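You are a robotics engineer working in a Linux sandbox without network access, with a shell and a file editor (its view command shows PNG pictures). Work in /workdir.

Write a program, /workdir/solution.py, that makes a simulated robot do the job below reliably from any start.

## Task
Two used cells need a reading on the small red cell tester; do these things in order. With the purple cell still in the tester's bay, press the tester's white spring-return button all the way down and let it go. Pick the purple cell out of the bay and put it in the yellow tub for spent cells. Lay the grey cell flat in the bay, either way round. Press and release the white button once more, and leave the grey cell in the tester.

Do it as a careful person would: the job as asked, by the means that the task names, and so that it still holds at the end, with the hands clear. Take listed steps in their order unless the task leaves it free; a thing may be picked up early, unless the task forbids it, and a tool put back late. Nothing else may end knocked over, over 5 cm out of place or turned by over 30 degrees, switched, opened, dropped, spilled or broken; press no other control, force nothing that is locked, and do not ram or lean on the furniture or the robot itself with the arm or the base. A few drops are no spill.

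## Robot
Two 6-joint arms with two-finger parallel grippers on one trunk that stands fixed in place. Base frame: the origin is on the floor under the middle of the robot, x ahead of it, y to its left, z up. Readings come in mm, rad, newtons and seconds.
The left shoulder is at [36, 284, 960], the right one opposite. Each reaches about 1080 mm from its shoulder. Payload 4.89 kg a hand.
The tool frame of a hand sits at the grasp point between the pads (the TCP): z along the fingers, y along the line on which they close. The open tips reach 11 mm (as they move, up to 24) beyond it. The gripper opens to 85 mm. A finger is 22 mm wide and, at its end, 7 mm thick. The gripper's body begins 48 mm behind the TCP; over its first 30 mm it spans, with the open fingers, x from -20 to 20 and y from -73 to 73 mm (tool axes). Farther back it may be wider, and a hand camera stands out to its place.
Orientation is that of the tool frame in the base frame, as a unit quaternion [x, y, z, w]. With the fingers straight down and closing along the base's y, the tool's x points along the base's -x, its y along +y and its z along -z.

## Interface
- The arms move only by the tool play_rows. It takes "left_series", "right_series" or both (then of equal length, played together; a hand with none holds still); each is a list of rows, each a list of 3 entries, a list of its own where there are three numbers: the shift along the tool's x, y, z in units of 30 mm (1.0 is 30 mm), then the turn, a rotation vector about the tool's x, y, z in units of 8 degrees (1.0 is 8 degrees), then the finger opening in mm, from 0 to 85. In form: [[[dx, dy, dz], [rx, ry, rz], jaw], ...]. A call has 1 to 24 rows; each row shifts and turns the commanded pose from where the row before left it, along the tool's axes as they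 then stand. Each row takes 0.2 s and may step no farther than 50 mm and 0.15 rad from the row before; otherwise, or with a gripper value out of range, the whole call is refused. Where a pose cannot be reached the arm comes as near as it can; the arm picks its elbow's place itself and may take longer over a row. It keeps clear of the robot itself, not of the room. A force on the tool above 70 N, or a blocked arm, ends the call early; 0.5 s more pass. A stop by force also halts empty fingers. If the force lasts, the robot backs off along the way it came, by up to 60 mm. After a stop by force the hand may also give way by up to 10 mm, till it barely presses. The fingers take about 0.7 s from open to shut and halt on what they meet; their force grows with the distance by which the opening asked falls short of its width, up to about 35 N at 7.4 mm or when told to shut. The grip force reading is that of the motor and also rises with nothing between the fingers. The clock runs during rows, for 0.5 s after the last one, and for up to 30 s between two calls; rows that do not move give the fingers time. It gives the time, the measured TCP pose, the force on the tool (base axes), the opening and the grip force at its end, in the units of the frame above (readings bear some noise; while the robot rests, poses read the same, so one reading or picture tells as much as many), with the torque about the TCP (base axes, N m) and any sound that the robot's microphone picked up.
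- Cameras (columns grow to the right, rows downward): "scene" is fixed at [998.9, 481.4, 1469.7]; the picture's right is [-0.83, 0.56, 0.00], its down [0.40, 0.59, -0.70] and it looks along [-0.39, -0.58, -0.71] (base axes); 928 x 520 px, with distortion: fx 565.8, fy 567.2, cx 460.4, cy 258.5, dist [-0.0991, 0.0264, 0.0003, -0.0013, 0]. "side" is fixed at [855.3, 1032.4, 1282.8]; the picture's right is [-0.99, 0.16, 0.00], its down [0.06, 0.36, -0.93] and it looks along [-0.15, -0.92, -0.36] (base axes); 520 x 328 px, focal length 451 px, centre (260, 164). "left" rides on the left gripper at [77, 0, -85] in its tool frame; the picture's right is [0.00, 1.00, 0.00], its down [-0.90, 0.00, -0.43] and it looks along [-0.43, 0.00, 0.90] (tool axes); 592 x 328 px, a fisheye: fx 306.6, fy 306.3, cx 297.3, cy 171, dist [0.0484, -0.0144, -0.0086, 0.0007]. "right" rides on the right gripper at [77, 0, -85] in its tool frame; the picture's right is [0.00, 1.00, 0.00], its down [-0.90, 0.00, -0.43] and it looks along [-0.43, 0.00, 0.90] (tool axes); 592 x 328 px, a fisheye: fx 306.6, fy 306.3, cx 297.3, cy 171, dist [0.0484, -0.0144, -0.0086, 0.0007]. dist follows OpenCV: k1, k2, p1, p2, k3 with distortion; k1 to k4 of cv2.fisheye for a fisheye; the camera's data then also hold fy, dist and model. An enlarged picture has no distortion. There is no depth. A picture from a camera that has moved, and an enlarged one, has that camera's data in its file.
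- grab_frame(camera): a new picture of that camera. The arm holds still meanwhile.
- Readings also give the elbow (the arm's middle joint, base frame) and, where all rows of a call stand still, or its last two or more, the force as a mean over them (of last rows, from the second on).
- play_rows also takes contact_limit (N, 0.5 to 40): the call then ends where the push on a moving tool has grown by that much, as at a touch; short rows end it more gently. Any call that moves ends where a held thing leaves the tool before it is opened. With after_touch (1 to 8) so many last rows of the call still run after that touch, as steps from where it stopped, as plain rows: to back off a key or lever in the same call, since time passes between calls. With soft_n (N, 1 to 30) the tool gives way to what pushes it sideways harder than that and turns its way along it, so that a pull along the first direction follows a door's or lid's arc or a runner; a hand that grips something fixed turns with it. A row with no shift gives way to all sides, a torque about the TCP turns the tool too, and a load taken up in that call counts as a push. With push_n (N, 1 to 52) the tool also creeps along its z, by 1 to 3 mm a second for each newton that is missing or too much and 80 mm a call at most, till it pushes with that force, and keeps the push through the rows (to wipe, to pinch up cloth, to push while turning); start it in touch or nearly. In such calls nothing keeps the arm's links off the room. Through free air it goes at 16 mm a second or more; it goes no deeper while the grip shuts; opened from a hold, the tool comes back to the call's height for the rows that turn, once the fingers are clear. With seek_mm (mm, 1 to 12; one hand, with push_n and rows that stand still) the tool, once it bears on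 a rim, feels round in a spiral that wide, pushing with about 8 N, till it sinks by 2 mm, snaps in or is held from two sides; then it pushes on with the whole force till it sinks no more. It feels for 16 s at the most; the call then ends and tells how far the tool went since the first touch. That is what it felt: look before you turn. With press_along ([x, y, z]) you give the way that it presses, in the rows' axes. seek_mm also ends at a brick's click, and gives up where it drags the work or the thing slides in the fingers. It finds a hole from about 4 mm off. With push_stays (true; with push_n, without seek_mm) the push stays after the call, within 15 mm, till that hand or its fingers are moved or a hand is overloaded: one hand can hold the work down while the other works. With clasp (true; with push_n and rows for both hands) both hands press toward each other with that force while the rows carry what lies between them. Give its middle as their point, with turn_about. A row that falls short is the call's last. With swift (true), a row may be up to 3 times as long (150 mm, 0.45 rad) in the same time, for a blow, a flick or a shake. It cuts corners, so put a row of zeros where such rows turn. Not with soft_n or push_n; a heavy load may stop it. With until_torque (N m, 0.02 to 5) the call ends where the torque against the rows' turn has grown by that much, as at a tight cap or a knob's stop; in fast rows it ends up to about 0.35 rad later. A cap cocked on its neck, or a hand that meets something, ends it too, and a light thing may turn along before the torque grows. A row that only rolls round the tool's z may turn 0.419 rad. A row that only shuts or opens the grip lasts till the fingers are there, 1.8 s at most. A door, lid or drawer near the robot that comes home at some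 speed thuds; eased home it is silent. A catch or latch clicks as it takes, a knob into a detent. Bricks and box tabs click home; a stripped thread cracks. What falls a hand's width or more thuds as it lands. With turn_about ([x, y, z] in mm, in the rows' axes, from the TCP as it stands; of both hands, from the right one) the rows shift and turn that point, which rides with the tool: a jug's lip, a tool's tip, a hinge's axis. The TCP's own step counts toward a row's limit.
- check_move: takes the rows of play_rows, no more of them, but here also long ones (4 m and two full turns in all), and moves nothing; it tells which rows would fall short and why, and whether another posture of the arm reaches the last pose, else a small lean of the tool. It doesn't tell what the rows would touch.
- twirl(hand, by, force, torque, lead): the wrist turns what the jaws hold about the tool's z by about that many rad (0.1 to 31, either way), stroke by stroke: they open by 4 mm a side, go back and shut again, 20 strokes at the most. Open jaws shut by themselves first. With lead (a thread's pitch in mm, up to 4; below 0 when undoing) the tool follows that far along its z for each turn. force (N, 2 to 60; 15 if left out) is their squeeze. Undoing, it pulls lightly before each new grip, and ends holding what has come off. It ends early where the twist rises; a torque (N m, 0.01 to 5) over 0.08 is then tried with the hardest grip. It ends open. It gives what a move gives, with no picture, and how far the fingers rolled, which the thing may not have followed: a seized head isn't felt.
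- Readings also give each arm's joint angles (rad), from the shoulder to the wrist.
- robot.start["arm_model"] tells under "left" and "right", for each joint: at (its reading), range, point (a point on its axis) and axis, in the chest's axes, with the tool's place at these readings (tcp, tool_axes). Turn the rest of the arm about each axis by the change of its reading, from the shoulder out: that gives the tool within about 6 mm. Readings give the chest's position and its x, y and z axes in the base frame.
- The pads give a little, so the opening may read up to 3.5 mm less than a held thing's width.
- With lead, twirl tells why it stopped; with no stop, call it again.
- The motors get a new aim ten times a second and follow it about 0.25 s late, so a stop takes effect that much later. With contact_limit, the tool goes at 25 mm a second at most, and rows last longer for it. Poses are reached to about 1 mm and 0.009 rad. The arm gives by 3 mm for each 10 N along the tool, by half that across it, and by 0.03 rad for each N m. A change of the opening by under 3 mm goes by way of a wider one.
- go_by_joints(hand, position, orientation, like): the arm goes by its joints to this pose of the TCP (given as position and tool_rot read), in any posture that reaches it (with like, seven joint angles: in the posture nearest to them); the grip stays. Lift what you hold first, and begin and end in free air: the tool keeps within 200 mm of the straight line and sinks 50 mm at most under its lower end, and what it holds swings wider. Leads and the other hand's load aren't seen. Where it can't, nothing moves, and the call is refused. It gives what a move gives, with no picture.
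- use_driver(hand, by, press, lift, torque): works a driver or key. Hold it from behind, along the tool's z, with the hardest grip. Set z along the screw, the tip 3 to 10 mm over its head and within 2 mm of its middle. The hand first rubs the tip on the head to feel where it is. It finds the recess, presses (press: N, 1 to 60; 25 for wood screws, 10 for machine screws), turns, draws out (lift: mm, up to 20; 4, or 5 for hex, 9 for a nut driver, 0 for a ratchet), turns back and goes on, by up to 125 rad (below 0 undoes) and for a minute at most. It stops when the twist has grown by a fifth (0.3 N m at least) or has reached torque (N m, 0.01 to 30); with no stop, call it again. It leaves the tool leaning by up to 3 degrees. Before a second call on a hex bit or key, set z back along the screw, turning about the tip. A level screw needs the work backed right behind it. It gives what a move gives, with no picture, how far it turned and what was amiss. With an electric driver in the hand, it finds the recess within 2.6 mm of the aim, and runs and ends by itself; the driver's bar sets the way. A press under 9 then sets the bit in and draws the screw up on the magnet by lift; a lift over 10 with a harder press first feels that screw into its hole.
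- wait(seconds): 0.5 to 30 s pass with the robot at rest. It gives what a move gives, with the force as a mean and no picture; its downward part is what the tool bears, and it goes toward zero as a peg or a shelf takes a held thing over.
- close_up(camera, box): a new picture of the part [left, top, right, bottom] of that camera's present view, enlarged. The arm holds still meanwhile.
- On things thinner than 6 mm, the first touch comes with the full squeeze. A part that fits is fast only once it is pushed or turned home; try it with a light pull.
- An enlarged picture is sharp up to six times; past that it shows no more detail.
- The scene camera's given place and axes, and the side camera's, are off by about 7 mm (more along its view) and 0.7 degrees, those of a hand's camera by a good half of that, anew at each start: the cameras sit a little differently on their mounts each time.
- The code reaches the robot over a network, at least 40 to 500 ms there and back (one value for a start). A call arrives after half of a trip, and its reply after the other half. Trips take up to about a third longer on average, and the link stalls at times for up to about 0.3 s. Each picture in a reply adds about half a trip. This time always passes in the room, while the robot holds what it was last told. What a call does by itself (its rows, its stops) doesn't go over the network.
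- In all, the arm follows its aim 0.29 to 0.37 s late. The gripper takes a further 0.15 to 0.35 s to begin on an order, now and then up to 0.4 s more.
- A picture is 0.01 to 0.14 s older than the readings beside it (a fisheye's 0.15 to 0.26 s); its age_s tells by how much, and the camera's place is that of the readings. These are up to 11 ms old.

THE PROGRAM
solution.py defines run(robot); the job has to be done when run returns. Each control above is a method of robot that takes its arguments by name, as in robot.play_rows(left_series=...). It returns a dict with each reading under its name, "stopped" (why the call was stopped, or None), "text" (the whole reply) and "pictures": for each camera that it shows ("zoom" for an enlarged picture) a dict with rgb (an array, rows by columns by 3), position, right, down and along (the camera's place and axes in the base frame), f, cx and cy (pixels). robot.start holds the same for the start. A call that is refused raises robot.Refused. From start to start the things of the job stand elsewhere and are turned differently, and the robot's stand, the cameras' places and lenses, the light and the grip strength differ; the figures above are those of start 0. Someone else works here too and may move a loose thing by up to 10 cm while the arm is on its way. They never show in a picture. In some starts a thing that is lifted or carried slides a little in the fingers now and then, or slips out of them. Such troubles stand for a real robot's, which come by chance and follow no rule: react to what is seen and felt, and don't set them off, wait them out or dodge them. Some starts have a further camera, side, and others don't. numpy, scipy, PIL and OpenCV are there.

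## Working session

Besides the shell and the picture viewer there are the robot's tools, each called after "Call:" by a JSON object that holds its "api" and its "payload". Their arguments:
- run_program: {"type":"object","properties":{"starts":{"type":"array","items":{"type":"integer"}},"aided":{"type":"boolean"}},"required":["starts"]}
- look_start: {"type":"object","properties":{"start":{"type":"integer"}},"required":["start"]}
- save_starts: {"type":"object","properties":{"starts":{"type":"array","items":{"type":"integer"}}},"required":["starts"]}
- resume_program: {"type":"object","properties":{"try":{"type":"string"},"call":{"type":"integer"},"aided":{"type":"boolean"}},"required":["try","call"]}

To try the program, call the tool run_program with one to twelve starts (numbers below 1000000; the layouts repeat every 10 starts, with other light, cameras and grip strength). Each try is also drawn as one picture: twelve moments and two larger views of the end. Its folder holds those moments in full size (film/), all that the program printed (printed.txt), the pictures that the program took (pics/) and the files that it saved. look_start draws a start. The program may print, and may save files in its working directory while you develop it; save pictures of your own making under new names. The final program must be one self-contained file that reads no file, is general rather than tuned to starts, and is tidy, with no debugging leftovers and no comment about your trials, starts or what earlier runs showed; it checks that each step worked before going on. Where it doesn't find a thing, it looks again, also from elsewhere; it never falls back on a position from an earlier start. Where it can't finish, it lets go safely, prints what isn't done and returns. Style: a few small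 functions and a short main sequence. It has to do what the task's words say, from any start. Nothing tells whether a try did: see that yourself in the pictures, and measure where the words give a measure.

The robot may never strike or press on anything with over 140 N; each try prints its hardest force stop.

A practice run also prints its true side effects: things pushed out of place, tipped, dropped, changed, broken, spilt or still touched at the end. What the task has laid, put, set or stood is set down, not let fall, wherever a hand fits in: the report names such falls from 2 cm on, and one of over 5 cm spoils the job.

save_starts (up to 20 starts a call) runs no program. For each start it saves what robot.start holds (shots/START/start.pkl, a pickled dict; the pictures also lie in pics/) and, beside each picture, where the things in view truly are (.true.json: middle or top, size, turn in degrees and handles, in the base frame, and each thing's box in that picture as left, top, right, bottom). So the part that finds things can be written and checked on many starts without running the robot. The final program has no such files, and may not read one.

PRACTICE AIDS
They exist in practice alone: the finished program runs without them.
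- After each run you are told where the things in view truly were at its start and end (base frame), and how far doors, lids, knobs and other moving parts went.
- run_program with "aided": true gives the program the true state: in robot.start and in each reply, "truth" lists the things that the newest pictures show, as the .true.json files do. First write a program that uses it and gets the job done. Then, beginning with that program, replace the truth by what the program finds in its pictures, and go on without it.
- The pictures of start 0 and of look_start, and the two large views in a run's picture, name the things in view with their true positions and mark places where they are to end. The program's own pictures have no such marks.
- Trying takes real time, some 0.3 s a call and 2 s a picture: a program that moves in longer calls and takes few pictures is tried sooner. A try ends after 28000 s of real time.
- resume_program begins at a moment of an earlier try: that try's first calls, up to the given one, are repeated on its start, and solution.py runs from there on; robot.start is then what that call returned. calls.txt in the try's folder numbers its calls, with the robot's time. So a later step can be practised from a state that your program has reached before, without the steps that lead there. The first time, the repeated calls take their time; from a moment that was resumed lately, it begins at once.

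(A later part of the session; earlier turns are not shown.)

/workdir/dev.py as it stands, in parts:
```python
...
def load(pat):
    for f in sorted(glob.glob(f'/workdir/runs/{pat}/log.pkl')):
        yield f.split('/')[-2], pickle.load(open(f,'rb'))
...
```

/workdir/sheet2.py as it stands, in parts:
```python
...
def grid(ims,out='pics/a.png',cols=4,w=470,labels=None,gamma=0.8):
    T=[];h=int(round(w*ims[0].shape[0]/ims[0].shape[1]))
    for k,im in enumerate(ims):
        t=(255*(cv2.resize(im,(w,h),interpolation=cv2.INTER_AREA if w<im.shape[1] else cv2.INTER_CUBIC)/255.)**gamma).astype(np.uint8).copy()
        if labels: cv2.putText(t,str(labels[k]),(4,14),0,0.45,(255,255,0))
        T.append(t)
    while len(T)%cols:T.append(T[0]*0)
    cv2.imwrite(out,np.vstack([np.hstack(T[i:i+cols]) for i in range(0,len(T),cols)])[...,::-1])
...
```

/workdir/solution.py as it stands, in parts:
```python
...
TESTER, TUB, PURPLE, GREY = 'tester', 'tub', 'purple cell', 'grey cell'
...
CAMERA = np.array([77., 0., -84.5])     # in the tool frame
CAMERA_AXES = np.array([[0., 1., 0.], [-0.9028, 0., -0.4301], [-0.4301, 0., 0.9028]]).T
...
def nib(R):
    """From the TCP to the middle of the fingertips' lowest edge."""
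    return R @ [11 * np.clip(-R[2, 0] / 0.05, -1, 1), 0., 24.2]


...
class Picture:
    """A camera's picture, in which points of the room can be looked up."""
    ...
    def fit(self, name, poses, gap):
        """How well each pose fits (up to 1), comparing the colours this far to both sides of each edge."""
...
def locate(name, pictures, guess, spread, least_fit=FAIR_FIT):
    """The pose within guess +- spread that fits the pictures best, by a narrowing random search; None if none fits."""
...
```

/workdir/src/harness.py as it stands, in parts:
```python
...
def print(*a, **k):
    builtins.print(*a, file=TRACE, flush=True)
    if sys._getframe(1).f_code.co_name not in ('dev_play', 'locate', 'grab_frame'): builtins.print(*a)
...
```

Call:
{"api": "run_program", "payload": {"starts": [100,101,102,103,104,105,106,107,108,109,110,111], "aided": false}}

```text
start 100: the program ran to its end; ended at 347 s after 118 calls; force stops 0; side effects: none; picture: runs/024_start100/film.png
truly, at the start (base frame, mm): cell tester test button middle [863.0, -67.0, 773.0], slid to -0.0 (shut 0.0, open 2.0); used purple alkaline cell middle [912.0, -50.0, 776.0], turned -90.0 degrees; spent cell tub top [784.0, 186.0, 752.0], turned 108.0 degrees; used grey alkaline cell middle [832.0, -333.0, 757.0], turned 126.0 degrees; cell tester bay top [912.0, -50.0, 762.0], turned -90.0 degrees; spent cell tub middle [784.0, 186.0, 775.0], turned 108.0 degrees; spent alkaline cell middle [793.0, 189.0, 759.0], turned 108.0 degrees; spent alkaline cell middle [808.0, 194.0, 759.0], turned 108.0 degrees
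truly, at the end (base frame, mm): cell tester test button middle [862.0, -67.0, 773.0], slid to -0.0 (shut 0.0, open 2.0); used purple alkaline cell middle [776.0, 185.0, 768.0], turned -160.0 degrees; spent cell tub top [784.0, 186.0, 752.0], turned 108.0 degrees; used grey alkaline cell middle [911.0, -50.0, 769.0], turned 180.0 degrees; cell tester bay top [911.0, -50.0, 762.0], turned -90.0 degrees; spent cell tub middle [784.0, 186.0, 775.0], turned 108.0 degrees; spent alkaline cell middle [793.0, 189.0, 759.0], turned 108.0 degrees; spent alkaline cell middle [808.0, 194.0, 759.0], turned 108.0 degrees
truly, parts that move: cell tester test button slides from 0 (shut) to 2 (open) mm: -0 at the start, -0 to 2.3 on the way, -0 at the end; contact leaf slides from 0 (shut) to 3 (open) mm: -0 at the start, -0 to 2 on the way, 0.9 at the end; speed knob turns from 0 (shut) to 270 (open) degrees: 0 at the start, 0 to 0 on the way, 0 at the end; fan rig switch slides from 0 (shut) to 8 (open) mm: 0 at the start, 0 to 0 on the way, 0 at the end; fan rig shaft turns from 0 (shut) to 360 (open) degrees: 0 at the start, 0 to 0 on the way, 0 at the end; remote right key slides from 0 (shut) to 0 (open) mm: -0 at the start, -0 to -0 on the way, -0 at the end; parts scale tare button slides from 0 (shut) to 2 (open) mm: -0 at the start, -0 to -0 on the way, -0 at the end; dimmer knob turns from 0 (shut) to 270 (open) degrees: 0 at the start, 0 to 0 on the way, 0 at the end
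Done.

start 101: the program ran to its end; ended at 375 s after 121 calls; force stops 0; side effects: none; picture: runs/024_start101/film.png
truly, at the start (base frame, mm): cell tester test button middle [863.0, -67.0, 773.0], slid to -0.0 (shut 0.0, open 2.0); used purple alkaline cell middle [912.0, -50.0, 776.0], turned -90.0 degrees; spent cell tub top [922.0, 250.0, 752.0], turned -95.0 degrees; used grey alkaline cell middle [926.0, -378.0, 757.0], turned -30.0 degrees; cell tester bay top [912.0, -50.0, 762.0], turned -90.0 degrees; spent alkaline cell middle [897.0, 252.0, 759.0], turned -95.0 degrees; spent cell tub middle [922.0, 250.0, 775.0], turned -95.0 degrees; spent alkaline cell middle [913.0, 251.0, 759.0], turned -95.0 degrees
truly, at the end (base frame, mm): cell tester test button middle [861.0, -68.0, 773.0], slid to -0.0 (shut 0.0, open 2.0); used purple alkaline cell middle [931.0, 247.0, 767.0], turned -5.0 degrees; spent cell tub top [922.0, 250.0, 752.0], turned -95.0 degrees; used grey alkaline cell middle [910.0, -51.0, 769.0], turned 0.0 degrees; cell tester bay top [910.0, -51.0, 762.0], turned -90.0 degrees; spent alkaline cell middle [897.0, 252.0, 759.0], turned -95.0 degrees; spent cell tub middle [922.0, 250.0, 775.0], turned -95.0 degrees; spent alkaline cell middle [913.0, 251.0, 759.0], turned -95.0 degrees
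truly, parts that move: cell tester test button slides from 0 (shut) to 2 (open) mm: -0 at the start, -0 to 2.3 on the way, -0 at the end; speed knob turns from 0 (shut) to 270 (open) degrees: 0 at the start, 0 to 0 on the way, 0 at the end; fan rig shaft turns from 0 (shut) to 360 (open) degrees: 0 at the start, 0 to 0 on the way, 0 at the end; fan rig switch slides from 0 (shut) to 8 (open) mm: 0 at the start, 0 to 0 on the way, 0 at the end; dimmer knob turns from 0 (shut) to 270 (open) degrees: 0 at the start, 0 to 0 on the way, 0 at the end; contact leaf slides from 0 (shut) to 3 (open) mm: -0 at the start, -0 to 1.8 on the way, 0.9 at the end; remote right key slides from 0 (shut) to 0 (open) mm: -0 at the start, -0 to -0 on the way, -0 at the end; remote up key slides from 0 (shut) to 0 (open) mm: -0 at the start, -0 to -0 on the way, -0 at the end
Done.

start 102: the program ran to its end; ended at 389 s after 138 calls; force stops 0; side effects: none; picture: runs/024_start102/film.png
truly, at the start (base frame, mm): cell tester test button middle [863.0, -67.0, 773.0], slid to -0.0 (shut 0.0, open 2.0); used purple alkaline cell middle [912.0, -50.0, 776.0], turned -90.0 degrees; spent cell tub top [779.0, -67.0, 752.0], turned -167.0 degrees; used grey alkaline cell middle [917.0, -236.0, 757.0], turned 111.0 degrees; cell tester bay top [912.0, -50.0, 762.0], turned -90.0 degrees; spent alkaline cell middle [774.0, -43.0, 759.0], turned -167.0 degrees
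truly, at the end (base frame, mm): cell tester test button middle [862.0, -67.0, 773.0], slid to -0.0 (shut 0.0, open 2.0); used purple alkaline cell middle [784.0, -84.0, 759.0], turned -167.0 degrees; spent cell tub top [779.0, -67.0, 752.0], turned -167.0 degrees; used grey alkaline cell middle [911.0, -50.0, 769.0], turned 0.0 degrees; cell tester bay top [911.0, -50.0, 762.0], turned -90.0 degrees; spent alkaline cell middle [774.0, -42.0, 759.0], turned -167.0 degrees
truly, parts that move: cell tester test button slides from 0 (shut) to 2 (open) mm: -0 at the start, -0 to 2.3 on the way, -0 at the end; speed knob turns from 0 (shut) to 270 (open) degrees: 0 at the start, 0 to 0 on the way, 0 at the end; fan rig shaft turns from 0 (shut) to 360 (open) degrees: 0 at the start, 0 to 0 on the way, 0 at the end; fan rig switch slides from 0 (shut) to 8 (open) mm: 0 at the start, 0 to 0 on the way, 0 at the end; contact leaf slides from 0 (shut) to 3 (open) mm: -0 at the start, -0 to 2 on the way, 0.9 at the end; parts scale tare button slides from 0 (shut) to 2 (open) mm: -0 at the start, -0 to -0 on the way, -0 at the end; top pedestal drawer slides from 0 (shut) to 455 (open) mm: 0 at the start, 0 to 0 on the way, 0 at the end
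Setback: the grey cell is no longer where it was
Done.

start 103: the program ran to its end; ended at 342 s after 119 calls; force stops 0; side effects: none; picture: runs/024_start103/film.png
truly, at the start (base frame, mm): cell tester test button middle [913.0, -17.0, 773.0], slid to -0.0 (shut 0.0, open 2.0); used purple alkaline cell middle [962.0, 0.0, 776.0], turned -90.0 degrees; spent cell tub top [805.0, 203.0, 752.0], turned -103.0 degrees; used grey alkaline cell middle [829.0, -83.0, 757.0], turned -21.0 degrees; cell tester bay top [962.0, 0.0, 762.0], turned -90.0 degrees; spent alkaline cell middle [781.0, 209.0, 759.0], turned -103.0 degrees; spent cell tub middle [805.0, 203.0, 775.0], turned -103.0 degrees; spent alkaline cell middle [796.0, 205.0, 759.0], turned -103.0 degrees
truly, at the end (base frame, mm): cell tester test button middle [909.0, -17.0, 773.0], slid to -0.0 (shut 0.0, open 2.0); used purple alkaline cell middle [810.0, 201.0, 768.0], turned -13.0 degrees; spent cell tub top [805.0, 203.0, 752.0], turned -103.0 degrees; used grey alkaline cell middle [959.0, 0.0, 769.0], turned 0.0 degrees; cell tester bay top [958.0, 0.0, 762.0], turned -90.0 degrees; spent alkaline cell middle [781.0, 209.0, 759.0], turned -103.0 degrees; spent cell tub middle [805.0, 203.0, 775.0], turned -103.0 degrees; spent alkaline cell middle [796.0, 205.0, 759.0], turned -103.0 degrees
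truly, parts that move: cell tester test button slides from 0 (shut) to 2 (open) mm: -0 at the start, -0 to 2.2 on the way, -0 at the end; contact leaf slides from 0 (shut) to 3 (open) mm: -0 at the start, -0 to 2 on the way, 0.9 at the end; speed knob turns from 0 (shut) to 270 (open) degrees: 0 at the start, 0 to 0 on the way, 0 at the end; fan rig shaft turns from 0 (shut) to 360 (open) degrees: 0 at the start, 0 to 0 on the way, 0 at the end; fan rig switch slides from 0 (shut) to 8 (open) mm: 0 at the start, 0 to 0 on the way, 0 at the end
Done.

start 104: the program ran to its end; ended at 370 s after 120 calls; force stops 0; side effects: none; picture: runs/024_start104/film.png
truly, at the start (base frame, mm): used purple alkaline cell middle [962.0, 0.0, 776.0], turned -90.0 degrees; spent cell tub top [904.0, 363.0, 752.0], turned 129.0 degrees; used grey alkaline cell middle [1009.0, -180.0, 757.0], turned 28.0 degrees; cell tester bay top [962.0, 0.0, 762.0], turned -90.0 degrees; spent cell tub middle [904.0, 363.0, 775.0], turned 129.0 degrees; spent alkaline cell middle [911.0, 368.0, 759.0], turned 129.0 degrees; spent alkaline cell middle [924.0, 379.0, 759.0], turned 129.0 degrees
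truly, at the end (base frame, mm): used purple alkaline cell middle [895.0, 359.0, 767.0], turned 41.0 degrees; spent cell tub top [904.0, 363.0, 752.0], turned 129.0 degrees; used grey alkaline cell middle [960.0, 0.0, 769.0], turned 0.0 degrees; cell tester bay top [959.0, 0.0, 762.0], turned -90.0 degrees; spent cell tub middle [904.0, 363.0, 775.0], turned 129.0 degrees; spent alkaline cell middle [911.0, 368.0, 759.0], turned 129.0 degrees; spent alkaline cell middle [924.0, 378.0, 759.0], turned 129.0 degrees
truly, parts that move: speed knob turns from 0 (shut) to 270 (open) degrees: 0 at the start, 0 to 0 on the way, 0 at the end; fan rig switch slides from 0 (shut) to 8 (open) mm: 0 at the start, 0 to 0 on the way, 0 at the end; fan rig shaft turns from 0 (shut) to 360 (open) degrees: 0 at the start, 0 to 0 on the way, 0 at the end; test button slides from 0 (shut) to 2 (open) mm: -0 at the start, -0 to -0 on the way, -0 at the end; dimmer knob turns from 0 (shut) to 270 (open) degrees: 0 at the start, 0 to 0 on the way, 0 at the end; trainer switch slides from 0 (shut) to 8 (open) mm: 0 at the start, 0 to 0 on the way, 0 at the end; cell tester test button slides from 0 (shut) to 2 (open) mm: -0 at the start, -0 to 2.3 on the way, -0 at the end; contact leaf slides from 0 (shut) to 3 (open) mm: -0 at the start, -0 to 2 on the way, 0.9 at the end
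Done.

start 105: the program ran to its end; ended at 383 s after 119 calls; force stops 0; side effects: none; picture: runs/024_start105/film.png
truly, at the start (base frame, mm): cell tester test button middle [913.0, -17.0, 773.0], slid to -0.0 (shut 0.0, open 2.0); used purple alkaline cell middle [962.0, 0.0, 776.0], turned -90.0 degrees; spent cell tub top [797.0, 115.0, 752.0], turned -113.0 degrees; used grey alkaline cell middle [996.0, -306.0, 757.0], turned -29.0 degrees; cell tester bay top [962.0, 0.0, 762.0], turned -90.0 degrees; spent alkaline cell middle [774.0, 125.0, 759.0], turned -113.0 degrees; spent cell tub middle [797.0, 115.0, 775.0], turned -113.0 degrees; spent alkaline cell middle [789.0, 118.0, 759.0], turned -113.0 degrees
truly, at the end (base frame, mm): cell tester test button middle [911.0, -17.0, 773.0], slid to -0.0 (shut 0.0, open 2.0); used purple alkaline cell middle [802.0, 112.0, 768.0], turned -21.0 degrees; spent cell tub top [797.0, 115.0, 752.0], turned -113.0 degrees; used grey alkaline cell middle [960.0, 0.0, 769.0], turned 0.0 degrees; cell tester bay top [960.0, 0.0, 762.0], turned -90.0 degrees; spent alkaline cell middle [774.0, 125.0, 759.0], turned -113.0 degrees; spent cell tub middle [797.0, 115.0, 775.0], turned -113.0 degrees; spent alkaline cell middle [789.0, 118.0, 759.0], turned -113.0 degrees
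truly, parts that move: cell tester test button slides from 0 (shut) to 2 (open) mm: -0 at the start, -0 to 2.3 on the way, -0 at the end; speed knob turns from 0 (shut) to 270 (open) degrees: 0 at the start, 0 to 0 on the way, 0 at the end; dimmer knob turns from 0 (shut) to 270 (open) degrees: 0 at the start, 0 to 0 on the way, 0 at the end; contact leaf slides from 0 (shut) to 3 (open) mm: -0 at the start, -0 to 2 on the way, 0.9 at the end; fan rig shaft turns from 0 (shut) to 360 (open) degrees: 0 at the start, 0 to 0 on the way, 0 at the end; fan rig switch slides from 0 (shut) to 8 (open) mm: 0 at the start, 0 to 0 on the way, 0 at the end; top pedestal drawer slides from 0 (shut) to 455 (open) mm: 0 at the start, 0 to 0 on the way, 0 at the end; parts scale tare button slides from 0 (shut) to 2 (open) mm: -0 at the start, -0 to -0 on the way, -0 at the end
Done.

start 106: the program ran to its end; ended at 367 s after 119 calls; force stops 0; side effects: none; picture: runs/024_start106/film.png
truly, at the start (base frame, mm): cell tester test button middle [863.0, 33.0, 773.0], slid to -0.0 (shut 0.0, open 2.0); used purple alkaline cell middle [912.0, 50.0, 776.0], turned -90.0 degrees; spent cell tub top [818.0, 426.0, 752.0], turned 34.0 degrees; used grey alkaline cell middle [769.0, -37.0, 757.0], turned 21.0 degrees; cell tester bay top [912.0, 50.0, 762.0], turned -90.0 degrees; spent cell tub middle [818.0, 426.0, 775.0], turned 34.0 degrees; spent alkaline cell middle [823.0, 418.0, 759.0], turned 34.0 degrees; spent alkaline cell middle [832.0, 405.0, 759.0], turned 34.0 degrees; cell tester middle [900.0, 50.0, 763.0], turned -90.0 degrees
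truly, at the end (base frame, mm): cell tester test button middle [862.0, 33.0, 773.0], slid to -0.0 (shut 0.0, open 2.0); used purple alkaline cell middle [812.0, 438.0, 759.0], turned 35.0 degrees; spent cell tub top [818.0, 426.0, 752.0], turned 34.0 degrees; used grey alkaline cell middle [911.0, 49.0, 769.0], turned 0.0 degrees; cell tester bay top [911.0, 50.0, 762.0], turned -90.0 degrees; spent cell tub middle [818.0, 426.0, 775.0], turned 34.0 degrees; spent alkaline cell middle [823.0, 418.0, 759.0], turned 32.0 degrees; spent alkaline cell middle [832.0, 405.0, 759.0], turned 33.0 degrees; contact leaf middle [885.0, 50.0, 770.0], slid to 0.9 (shut 0.0, open 3.0); cell tester middle [899.0, 50.0, 763.0], turned -90.0 degrees
truly, parts that move: cell tester test button slides from 0 (shut) to 2 (open) mm: -0 at the start, -0 to 2.3 on the way, -0 at the end; speed knob turns from 0 (shut) to 270 (open) degrees: 0 at the start, 0 to 0 on the way, 0 at the end; fan rig shaft turns from 0 (shut) to 360 (open) degrees: 0 at the start, 0 to 0 on the way, 0 at the end; fan rig switch slides from 0 (shut) to 8 (open) mm: 0 at the start, 0 to 0 on the way, 0 at the end; dimmer knob turns from 0 (shut) to 270 (open) degrees: 0 at the start, 0 to 0 on the way, 0 at the end; test button slides from 0 (shut) to 2 (open) mm: -0 at the start, -0 to -0 on the way, -0 at the end; trainer switch slides from 0 (shut) to 8 (open) mm: 0 at the start, 0 to 0 on the way, 0 at the end; contact leaf slides from 0 (shut) to 3 (open) mm: -0 at the start, -0 to 1.8 on the way, 0.9 at the end
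Done.

start 107: the program ran to its end; ended at 347 s after 119 calls; force stops 0; side effects: none; picture: runs/024_start107/film.png
truly, at the start (base frame, mm): cell tester test button middle [913.0, 33.0, 773.0], slid to -0.0 (shut 0.0, open 2.0); used purple alkaline cell middle [962.0, 50.0, 776.0], turned -90.0 degrees; spent cell tub top [918.0, 274.0, 752.0], turned -161.0 degrees; used grey alkaline cell middle [835.0, -155.0, 757.0], turned -74.0 degrees; cell tester bay top [962.0, 50.0, 762.0], turned -90.0 degrees
truly, at the end (base frame, mm): cell tester test button middle [911.0, 33.0, 773.0], slid to -0.0 (shut 0.0, open 2.0); used purple alkaline cell middle [923.0, 257.0, 759.0], turned 16.0 degrees; spent cell tub top [918.0, 274.0, 752.0], turned -161.0 degrees; used grey alkaline cell middle [961.0, 50.0, 769.0], turned 0.0 degrees; cell tester bay top [960.0, 50.0, 762.0], turned -90.0 degrees
truly, parts that move: cell tester test button slides from 0 (shut) to 2 (open) mm: -0 at the start, -0 to 2.3 on the way, -0 at the end; speed knob turns from 0 (shut) to 270 (open) degrees: 0 at the start, 0 to 0 on the way, 0 at the end; fan rig shaft turns from 0 (shut) to 360 (open) degrees: 0 at the start, 0 to 0 on the way, 0 at the end; fan rig switch slides from 0 (shut) to 8 (open) mm: 0 at the start, 0 to 0 on the way, 0 at the end; contact leaf slides from 0 (shut) to 3 (open) mm: -0 at the start, -0 to 2 on the way, 0.9 at the end; remote right key slides from 0 (shut) to 0 (open) mm: -0 at the start, -0 to -0 on the way, -0 at the end; parts scale tare button slides from 0 (shut) to 2 (open) mm: -0 at the start, -0 to -0 on the way, -0 at the end; top pedestal drawer slides from 0 (shut) to 455 (open) mm: 0 at the start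, 0 to 0 on the way, 0 at the end
Done.

start 108: the program ran to its end; ended at 360 s after 118 calls; force stops 0; side effects: none; picture: runs/024_start108/film.png
truly, at the start (base frame, mm): cell tester test button middle [913.0, -17.0, 773.0], slid to -0.0 (shut 0.0, open 2.0); used purple alkaline cell middle [962.0, 0.0, 776.0], turned -90.0 degrees; spent cell tub top [993.0, 367.0, 753.0], turned -61.0 degrees; used grey alkaline cell middle [832.0, -253.0, 757.0], turned 138.0 degrees; cell tester bay top [962.0, 0.0, 762.0], turned -90.0 degrees
truly, at the end (base frame, mm): cell tester test button middle [911.0, -17.0, 773.0], slid to -0.0 (shut 0.0, open 2.0); used purple alkaline cell middle [998.0, 371.0, 769.0], turned 27.0 degrees; spent cell tub top [993.0, 367.0, 753.0], turned -61.0 degrees; used grey alkaline cell middle [961.0, -1.0, 769.0], turned -180.0 degrees; cell tester bay top [960.0, 0.0, 762.0], turned -90.0 degrees
truly, parts that move: cell tester test button slides from 0 (shut) to 2 (open) mm: -0 at the start, -0 to 2.2 on the way, -0 at the end; speed knob turns from 0 (shut) to 270 (open) degrees: 0 at the start, 0 to 0 on the way, 0 at the end; fan rig switch slides from 0 (shut) to 8 (open) mm: 0 at the start, 0 to 0 on the way, 0 at the end; fan rig shaft turns from 0 (shut) to 360 (open) degrees: 0 at the start, 0 to 0 on the way, 0 at the end; test button slides from 0 (shut) to 2 (open) mm: -0 at the start, -0 to -0 on the way, -0 at the end; dimmer knob turns from 0 (shut) to 270 (open) degrees: 0 at the start, 0 to 0 on the way, 0 at the end; trainer switch slides from 0 (shut) to 8 (open) mm: 0 at the start, 0 to 0 on the way, 0 at the end; contact leaf slides from 0 (shut) to 3 (open) mm: -0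 at the start, -0 to 2 on the way, 0.9 at the end
Done.

start 109: the program ran to its end; ended at 345 s after 119 calls; force stops 0; side effects: none; picture: runs/024_start109/film.png
truly, at the start (base frame, mm): cell tester test button middle [863.0, -17.0, 773.0], slid to -0.0 (shut 0.0, open 2.0); used purple alkaline cell middle [912.0, 0.0, 776.0], turned -90.0 degrees; spent cell tub top [903.0, 230.0, 752.0], turned -3.0 degrees; used grey alkaline cell middle [982.0, -323.0, 757.0], turned -19.0 degrees; cell tester bay top [912.0, 0.0, 762.0], turned -90.0 degrees; spent cell tub middle [903.0, 230.0, 775.0], turned -3.0 degrees; spent alkaline cell middle [902.0, 221.0, 759.0], turned -3.0 degrees; spent alkaline cell middle [902.0, 205.0, 759.0], turned -3.0 degrees
truly, at the end (base frame, mm): cell tester test button middle [861.0, -17.0, 773.0], slid to -0.0 (shut 0.0, open 2.0); used purple alkaline cell middle [907.0, 255.0, 759.0], turned -3.0 degrees; spent cell tub top [903.0, 230.0, 752.0], turned -3.0 degrees; used grey alkaline cell middle [910.0, 0.0, 769.0], turned 0.0 degrees; cell tester bay top [910.0, 0.0, 762.0], turned -90.0 degrees; spent cell tub middle [903.0, 230.0, 775.0], turned -3.0 degrees; spent alkaline cell middle [903.0, 224.0, 759.0], turned -5.0 degrees; spent alkaline cell middle [902.0, 204.0, 759.0], turned -4.0 degrees
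truly, parts that move: cell tester test button slides from 0 (shut) to 2 (open) mm: -0 at the start, -0 to 2.3 on the way, -0 at the end; speed knob turns from 0 (shut) to 270 (open) degrees: 0 at the start, 0 to 0 on the way, 0 at the end; fan rig switch slides from 0 (shut) to 8 (open) mm: 0 at the start, 0 to 0 on the way, 0 at the end; fan rig shaft turns from 0 (shut) to 360 (open) degrees: 0 at the start, 0 to 0 on the way, 0 at the end; contact leaf slides from 0 (shut) to 3 (open) mm: -0 at the start, -0 to 2 on the way, 0.9 at the end; remote right key slides from 0 (shut) to 0 (open) mm: -0 at the start, -0 to -0 on the way, -0 at the end; parts scale tare button slides from 0 (shut) to 2 (open) mm: -0 at the start, -0 to -0 on the way, -0 at the end; dimmer knob turns from 0 (shut) to 270 (open) degrees: 0 at the start, 0 to 0 on the way, 0 at the end
Done.

start 110: the program ran to its end; ended at 514 s after 185 calls; force stops 0; side effects: none; picture: runs/024_start110/film.png
truly, at the start (base frame, mm): cell tester test button middle [863.0, -67.0, 773.0], slid to -0.0 (shut 0.0, open 2.0); used purple alkaline cell middle [912.0, -50.0, 776.0], turned -90.0 degrees; spent cell tub top [784.0, 186.0, 752.0], turned 108.0 degrees; used grey alkaline cell middle [832.0, -333.0, 757.0], turned 126.0 degrees; cell tester bay top [912.0, -50.0, 762.0], turned -90.0 degrees; spent cell tub middle [784.0, 186.0, 775.0], turned 108.0 degrees; spent alkaline cell middle [793.0, 189.0, 759.0], turned 108.0 degrees; spent alkaline cell middle [808.0, 194.0, 759.0], turned 108.0 degrees
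truly, at the end (base frame, mm): cell tester test button middle [862.0, -67.0, 773.0], slid to -0.0 (shut 0.0, open 2.0); used purple alkaline cell middle [775.0, 185.0, 767.0], turned 20.0 degrees; spent cell tub top [784.0, 186.0, 752.0], turned 108.0 degrees; used grey alkaline cell middle [912.0, -51.0, 769.0], turned 180.0 degrees; cell tester bay top [911.0, -50.0, 762.0], turned -90.0 degrees; spent cell tub middle [784.0, 186.0, 775.0], turned 108.0 degrees
truly, parts that move: cell tester test button slides from 0 (shut) to 2 (open) mm: -0 at the start, -0 to 2.2 on the way, -0 at the end; speed knob turns from 0 (shut) to 270 (open) degrees: 0 at the start, 0 to 0 on the way, 0 at the end; fan rig shaft turns from 0 (shut) to 360 (open) degrees: 0 at the start, 0 to 0 on the way, 0 at the end; fan rig switch slides from 0 (shut) to 8 (open) mm: 0 at the start, 0 to 0 on the way, 0 at the end; contact leaf slides from 0 (shut) to 3 (open) mm: -0 at the start, -0 to 1.7 on the way, 0.9 at the end; dimmer knob turns from 0 (shut) to 270 (open) degrees: 0 at the start, 0 to 0 on the way, 0 at the end; remote right key slides from 0 (shut) to 0 (open) mm: -0 at the start, -0 to -0 on the way, -0 at the end; trainer switch slides from 0 (shut) to 8 (open) mm: 0 at the start, 0 to 0 on the way, 0 at the end
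Setback: the cell did not get into the tub
Setback: the grey cell is no longer where it was
Done.

start 111: the program ran to its end; ended at 346 s after 121 calls; force stops 0; side effects: none; picture: runs/024_start111/film.png
truly, at the start (base frame, mm): cell tester test button middle [863.0, -67.0, 773.0], slid to -0.0 (shut 0.0, open 2.0); used purple alkaline cell middle [912.0, -50.0, 776.0], turned -90.0 degrees; spent cell tub top [922.0, 250.0, 752.0], turned -95.0 degrees; used grey alkaline cell middle [926.0, -378.0, 757.0], turned -30.0 degrees; cell tester bay top [912.0, -50.0, 762.0], turned -90.0 degrees
truly, at the end (base frame, mm): cell tester test button middle [861.0, -67.0, 773.0], slid to -0.0 (shut 0.0, open 2.0); used purple alkaline cell middle [931.0, 250.0, 767.0], turned -5.0 degrees; spent cell tub top [922.0, 250.0, 752.0], turned -95.0 degrees; used grey alkaline cell middle [910.0, -50.0, 769.0], turned 0.0 degrees; cell tester bay top [910.0, -50.0, 762.0], turned -90.0 degrees
truly, parts that move: cell tester test button slides from 0 (shut) to 2 (open) mm: -0 at the start, -0 to 2.4 on the way, -0 at the end; speed knob turns from 0 (shut) to 270 (open) degrees: 0 at the start, 0 to 0 on the way, 0 at the end; fan rig shaft turns from 0 (shut) to 360 (open) degrees: 0 at the start, 0 to 0 on the way, 0 at the end; fan rig switch slides from 0 (shut) to 8 (open) mm: 0 at the start, 0 to 0 on the way, 0 at the end; dimmer knob turns from 0 (shut) to 270 (open) degrees: 0 at the start, 0 to 0 on the way, 0 at the end; contact leaf slides from 0 (shut) to 3 (open) mm: -0 at the start, -0 to 1.7 on the way, 0.9 at the end; remote right key slides from 0 (shut) to 0 (open) mm: -0 at the start, -0 to -0 on the way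, -0 at the end; remote up key slides from 0 (shut) to 0 (open) mm: -0 at the start, -0 to -0 on the way, -0 at the end
Done.
```

View /workdir/runs/024_start110/film.png

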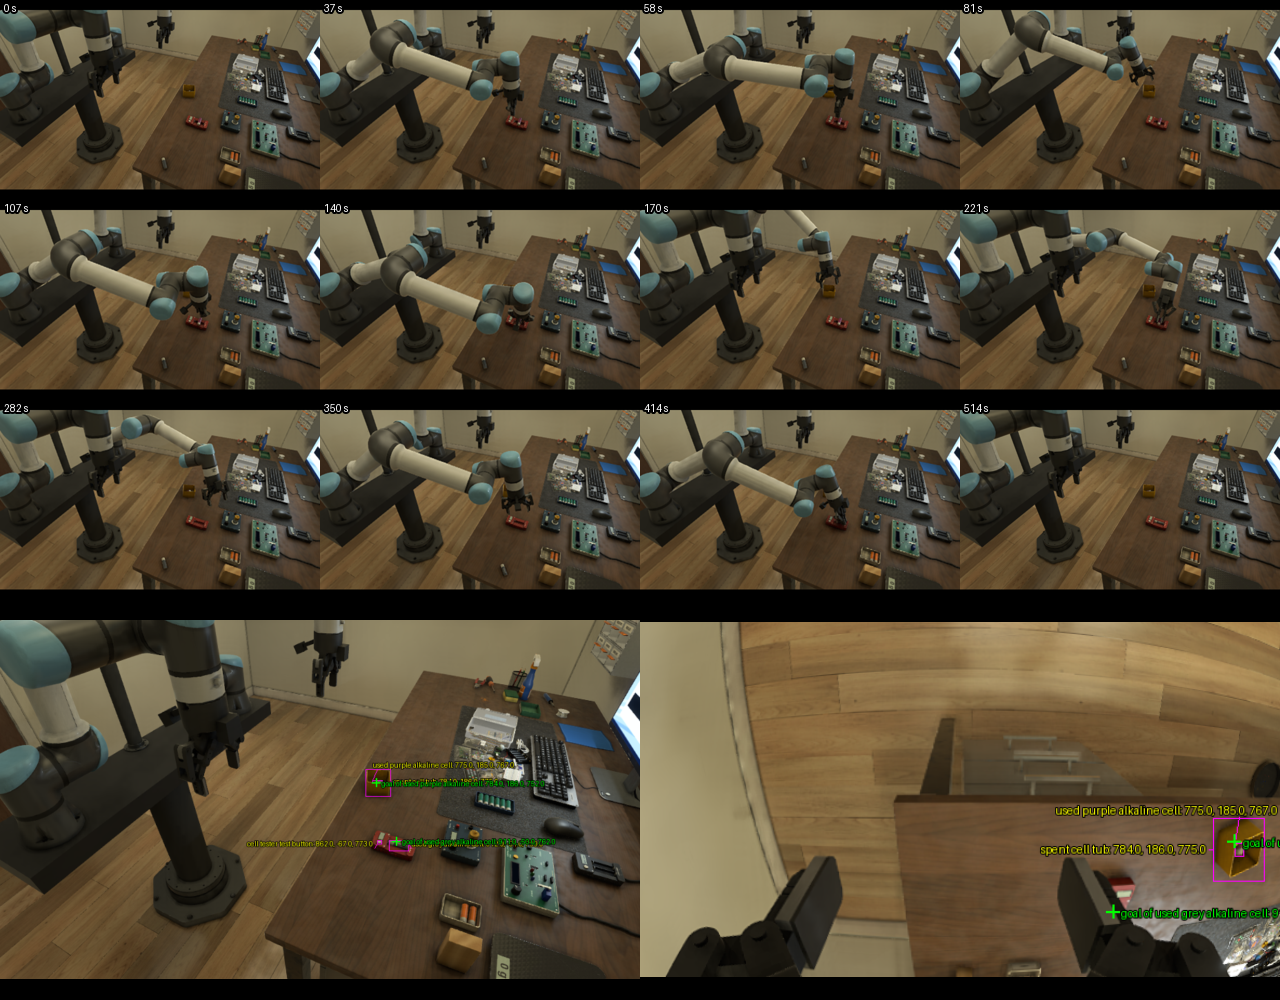

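```bash
cd /workdir; ls runs/024_start110 runs/024_start110/pics | head -100; cat runs/024_start110/printed.txt; cut -c1-200 runs/024_start110/calls.txt | sed -n 25,110p
```

```text
runs/024_start110:
calls.txt
film
film.png
pics
printed.txt
solution.py

runs/024_start110/pics:
000_left.json
000_left.png
000_right.json
000_right.png
000_scene.json
000_scene.png
000_side.json
000_side.png
004_right.json
004_right.png
007_right.json
007_right.png
010_right.json
010_right.png
014_right.json
014_right.png
021_right.json
021_right.png
024_right.json
024_right.png
027_right.json
027_right.png
031_right.json
031_right.png
034_right.json
034_right.png
038_right.json
038_right.png
042_right.json
042_right.png
045_right.json
045_right.png
047_right.json
047_right.png
053_right.json
053_right.png
062_right.json
062_right.png
074_left.json
074_left.png
077_left.json
077_left.png
079_left.json
079_left.png
083_left.json
083_left.png
085_left.json
085_left.png
088_left.json
088_left.png
091_left.json
091_left.png
094_left.json
094_left.png
096_left.json
096_left.png
101_left.json
101_left.png
109_left.json
109_left.png
115_left.json
115_left.png
118_left.json
118_left.png
120_left.json
120_left.png
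124_left.json
124_left.png
126_left.json
126_left.png
128_left.json
128_left.png
132_left.json
132_left.png
134_left.json
134_left.png
136_left.json
136_left.png
137_scene.json
137_scene.png
139_left.json
139_left.png
142_left.json
142_left.png
144_left.json
144_left.png
146_left.json
146_left.png
149_left.json
149_left.png
153_right.json
Setback: the cell did not get into the tub
Setback: the grey cell is no longer where it was
Done.
25 81.3 s play_rows
26 82.2 s play_rows
27 82.2 s grab_frame
28 88.9 s play_rows
29 90.6 s play_rows
30 90.7 s grab_frame
31 95.8 s play_rows
32 95.9 s grab_frame
33 100.9 s play_rows
34 100.9 s grab_frame
35 107.3 s play_rows
36 109.8 s play_rows
37 111.8 s play_rows
38 111.9 s grab_frame
39 114.6 s play_rows
40 118.1 s play_rows
41 120.0 s play_rows
42 122.5 s play_rows
43 125.6 s play_rows
44 126.5 s play_rows
45 126.5 s grab_frame
46 128.5 s play_rows
47 132.0 s play_rows
48 134.3 s play_rows
49 139.6 s play_rows
50 141.3 s play_rows
51 143.8 s play_rows
52 148.3 s play_rows
53 153.0 s play_rows
54 153.1 s grab_frame
55 158.1 s play_rows
56 158.2 s grab_frame
57 163.2 s play_rows
58 163.3 s grab_frame
59 170.0 s play_rows
60 173.1 s play_rows
61 173.1 s grab_frame
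62 178.2 s play_rows
63 178.3 s grab_frame
64 183.3 s play_rows
65 183.3 s grab_frame
66 189.6 s play_rows
67 192.7 s play_rows
68 192.8 s grab_frame
69 197.8 s play_rows
70 197.8 s grab_frame
71 202.7 s play_rows
72 202.8 s grab_frame
73 208.8 s play_rows
74 211.2 s play_rows
75 213.4 s play_rows
76 213.4 s grab_frame
77 216.1 s play_rows
78 219.6 s play_rows
79 221.3 s play_rows
80 223.8 s play_rows
81 228.6 s play_rows
82 230.1 s play_rows
83 230.2 s grab_frame
84 234.9 s play_rows
85 236.4 s play_rows
86 238.9 s play_rows
87 244.0 s play_rows
88 244.0 s grab_frame
89 249.1 s play_rows
90 249.1 s grab_frame
91 254.1 s play_rows
92 254.1 s grab_frame
93 260.9 s play_rows
94 264.0 s play_rows
95 264.1 s grab_frame
96 269.3 s play_rows
97 269.4 s grab_frame
98 274.4 s play_rows
99 274.5 s grab_frame
100 282.3 s play_rows
101 285.3 s play_rows
102 285.4 s grab_frame
103 290.9 s play_rows
104 291.0 s grab_frame
105 296.1 s play_rows
106 296.2 s grab_frame
107 296.9 s grab_frame
108 306.3 s play_rows
109 306.4 s grab_frame
110 313.0 s play_rows
```

```bash
cd /workdir; cat sheet2.py | head -40; python3 - <<'E'
import glob,json
for f in sorted(glob.glob('runs/024_start110/pics/*.json'))[4:26]:
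    d=json.load(open(f)); print(f[-14:], [round(x) for x in d['position']], [round(x,2) for x in d['along']])
E
sed -n 1,25p runs/024_start110/calls.txt; ls runs/024_start110/film
```

```text
import pickle,sys,cv2,numpy as np
def grid(ims,out='pics/a.png',cols=4,w=470,labels=None,gamma=0.8):
    T=[];h=int(round(w*ims[0].shape[0]/ims[0].shape[1]))
    for k,im in enumerate(ims):
        t=(255*(cv2.resize(im,(w,h),interpolation=cv2.INTER_AREA if w<im.shape[1] else cv2.INTER_CUBIC)/255.)**gamma).astype(np.uint8).copy()
        if labels: cv2.putText(t,str(labels[k]),(4,14),0,0.45,(255,255,0))
        T.append(t)
    while len(T)%cols:T.append(T[0]*0)
    cv2.imwrite(out,np.vstack([np.hstack(T[i:i+cols]) for i in range(0,len(T),cols)])[...,::-1])
if __name__=='__main__':
    L=pickle.load(open(sys.argv[1]+'/log.pkl','rb'))['pics']
    if sys.argv[2:]: L=[L[int(i)] for i in sys.argv[2:]]
    grid([l['rgb'] for l in L],labels=[f"{l['n']} {l['tag'][:40]}" for l in L],cols=4 if len(L)>6 else 3 if len(L)>4 else 2,w=470 if len(L)>6 else 592 if len(L)>4 else 800)
004_right.json [905, -164, 944] [0.07, 0.49, -0.87]
007_right.json [817, -58, 941] [0.5, 0.03, -0.86]
010_right.json [849, -13, 957] [0.3, -0.21, -0.93]
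014_right.json [780, -67, 910] [0.58, -0.01, -0.82]
021_right.json [897, -149, 944] [0.06, 0.5, -0.87]
024_right.json [816, -57, 942] [0.5, 0.03, -0.86]
027_right.json [851, -13, 957] [0.3, -0.22, -0.93]
031_right.json [784, 49, 938] [0.03, 0.54, -0.84]
034_right.json [729, 68, 930] [0.31, 0.51, -0.8]
038_right.json [692, 203, 943] [0.5, -0.13, -0.86]
042_right.json [906, -170, 945] [0.07, 0.49, -0.87]
045_right.json [810, -60, 943] [0.5, 0.03, -0.86]
047_right.json [849, -9, 956] [0.3, -0.21, -0.93]
053_right.json [912, -157, 878] [0.0, 0.77, -0.64]
062_right.json [709, 126, 909] [0.59, 0.27, -0.76]
/074_left.json [898, 54, 941] [0.06, -0.52, -0.85]
/077_left.json [793, -30, 925] [0.61, -0.1, -0.78]
/079_left.json [854, -80, 960] [0.28, 0.16, -0.94]
/083_left.json [767, 280, 944] [0.08, -0.48, -0.88]
/085_left.json [683, 191, 942] [0.51, -0.02, -0.86]
/088_left.json [719, 136, 952] [0.31, 0.25, -0.92]
/091_left.json [902, 53, 941] [0.06, -0.51, -0.86]
1 14.8 s play_rows
2 19.5 s play_rows
3 19.6 s grab_frame
4 24.9 s play_rows
5 25.0 s grab_frame
6 30.1 s play_rows
7 30.2 s grab_frame
8 37.0 s play_rows
9 38.7 s play_rows
10 38.8 s grab_frame
11 41.5 s play_rows
12 45.4 s play_rows
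13 47.7 s play_rows
14 52.4 s play_rows
15 52.5 s grab_frame
16 57.9 s play_rows
17 58.0 s grab_frame
18 63.1 s play_rows
19 63.2 s grab_frame
20 70.3 s play_rows
21 73.4 s play_rows
22 73.5 s grab_frame
23 76.0 s play_rows
24 76.1 s grab_frame
25 81.3 s play_rows
00_0s.png
01_37s.png
02_58s.png
03_81s.png
04_107s.png
05_140s.png
06_170s.png
07_221s.png
08_282s.png
09_350s.png
10_414s.png
11_514s.png
```

```bash
cd /workdir; python3 - <<'E'
import cv2
from sheet2 import grid
names=['038_right','053_right','062_right','074_left','077_left','083_left','085_left','091_left','094_left']
grid([cv2.imread(f'runs/024_start110/pics/{n}.png')[...,::-1] for n in names],labels=names,cols=3,w=592)
E
```

```text
(no output)
```

View /workdir/pics/a.png

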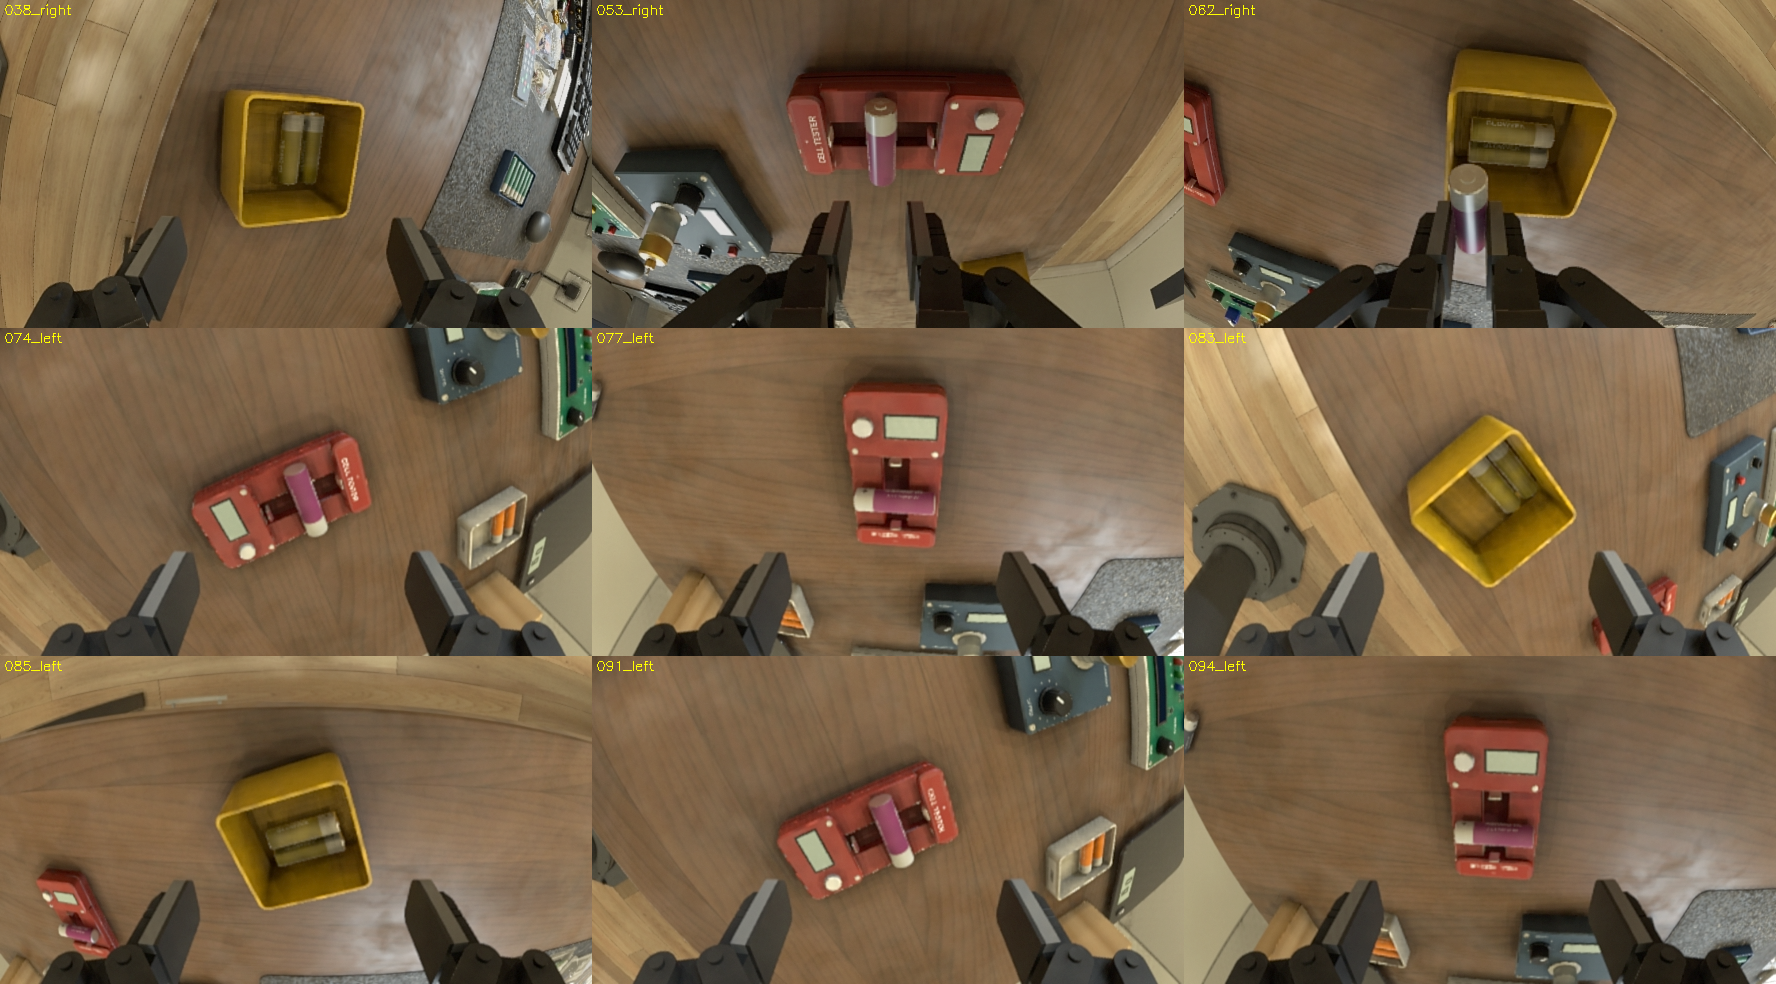

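```bash
cd /workdir; python3 - <<'E'
import json,glob,numpy as np,cv2
from solution import *
def load(f):
    d=json.load(open(f+'.json')); d['rgb']=cv2.imread(f+'.png')[...,::-1]; return d
def hand(d):
    F=np.array([d['right'],d['down'],d['along']]).T
    R=F@CAMERA_AXES.T; tcp=np.array(d['position'])-R@CAMERA
    u,_,v=np.linalg.svd(R); R=u@v
    e=Rotation.from_matrix(R).as_euler('ZXY',degrees=True)
    return (tcp+nib(R)).round(1), e.round(1)
for run in ('110','100'):
  for f in sorted(glob.glob(f'runs/024_start{run}/pics/0[2-6]*.json')):
    d=load(f[:-5]); print(f[-14:],*hand(d))
ps=[Picture(load(f'runs/024_start110/pics/{n}_right')) for n in ('031','034','038','062')]
for p in ps:
    r=locate(TUB,[p],np.array([784,186,750,0,0.]),[40,40,0,np.pi,0]); print(r[:3].round(1),np.degrees(r[3])%90, p.fit(TUB,r[None],0.8))
E
```

```text
021_right.json [897.5 -68.2 840.3] [110.1 -14.9 179.2]
024_right.json [890.5 -53.1 839. ] [  0.3   2.  175.2]
027_right.json [877.8 -71.4 832.8] [-114.    21.2 -158.8]
031_right.json [782.4 127.9 838. ] [109.7 -14.3 175.3]
034_right.json [770.4 142.5 835.7] [ 67.7  -6.2 169.2]
038_right.json [768.3 154.8 836.3] [ -65.4   24.8 -173.6]
042_right.json [906.2 -88.9 840.4] [110.2 -14.8 179.6]
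045_right.json [885.1 -56.6 840.5] [  0.2   1.7 175.2]
047_right.json [875.9 -67.1 832.1] [-114.    21.1 -158.6]
053_right.json [912.1 -51.3 807.3] [ 89.8  -0.2 154.9]
062_right.json [793.3 163.5 821.4] [ 24.3   0.  164.8]
021_right.json [900.  -69.1 839.2] [109.6 -14.8 179. ]
024_right.json [885.8 -52.7 839.8] [  0.2   1.8 175.4]
027_right.json [876.7 -67.2 831.5] [-114.2   21.2 -158.4]
031_right.json [792.  155.  837.8] [109.6 -14.  175. ]
034_right.json [755.8 178.7 838.1] [  0.3   5.1 173.7]
037_right.json [753.6 161.7 831.7] [-113.5   14.3 -153.5]
041_right.json [913.4 -63.4 840.7] [109.8 -14.8 179.3]
044_right.json [886.9 -55.4 840.1] [  0.4   2.1 175.3]
046_right.json [874.7 -66.5 830.6] [-114.    21.2 -158.7]
051_right.json [912.1 -51.6 807.1] [ 90.1   0.2 155.1]
060_right.json [782.9 186.9 819.5] [ 1.86e+01 -1.00e-01  1.65e+02]
067_right.json [775.9 156.7 838.2] [109.3 -14.1 175. ]
069_right.json [757.2 179.4 838.4] [  0.2   5.1 174. ]
[788.  183.1 750. ] 18.520515283255577 [0.7358311]
[785.9 181.5 750. ] 17.47168890890856 [0.76343727]
[777.1 185.6 750. ] 18.30924095306287 [0.77980439]
[783.  179.9 750. ] 18.05291249482444 [0.68443982]
```

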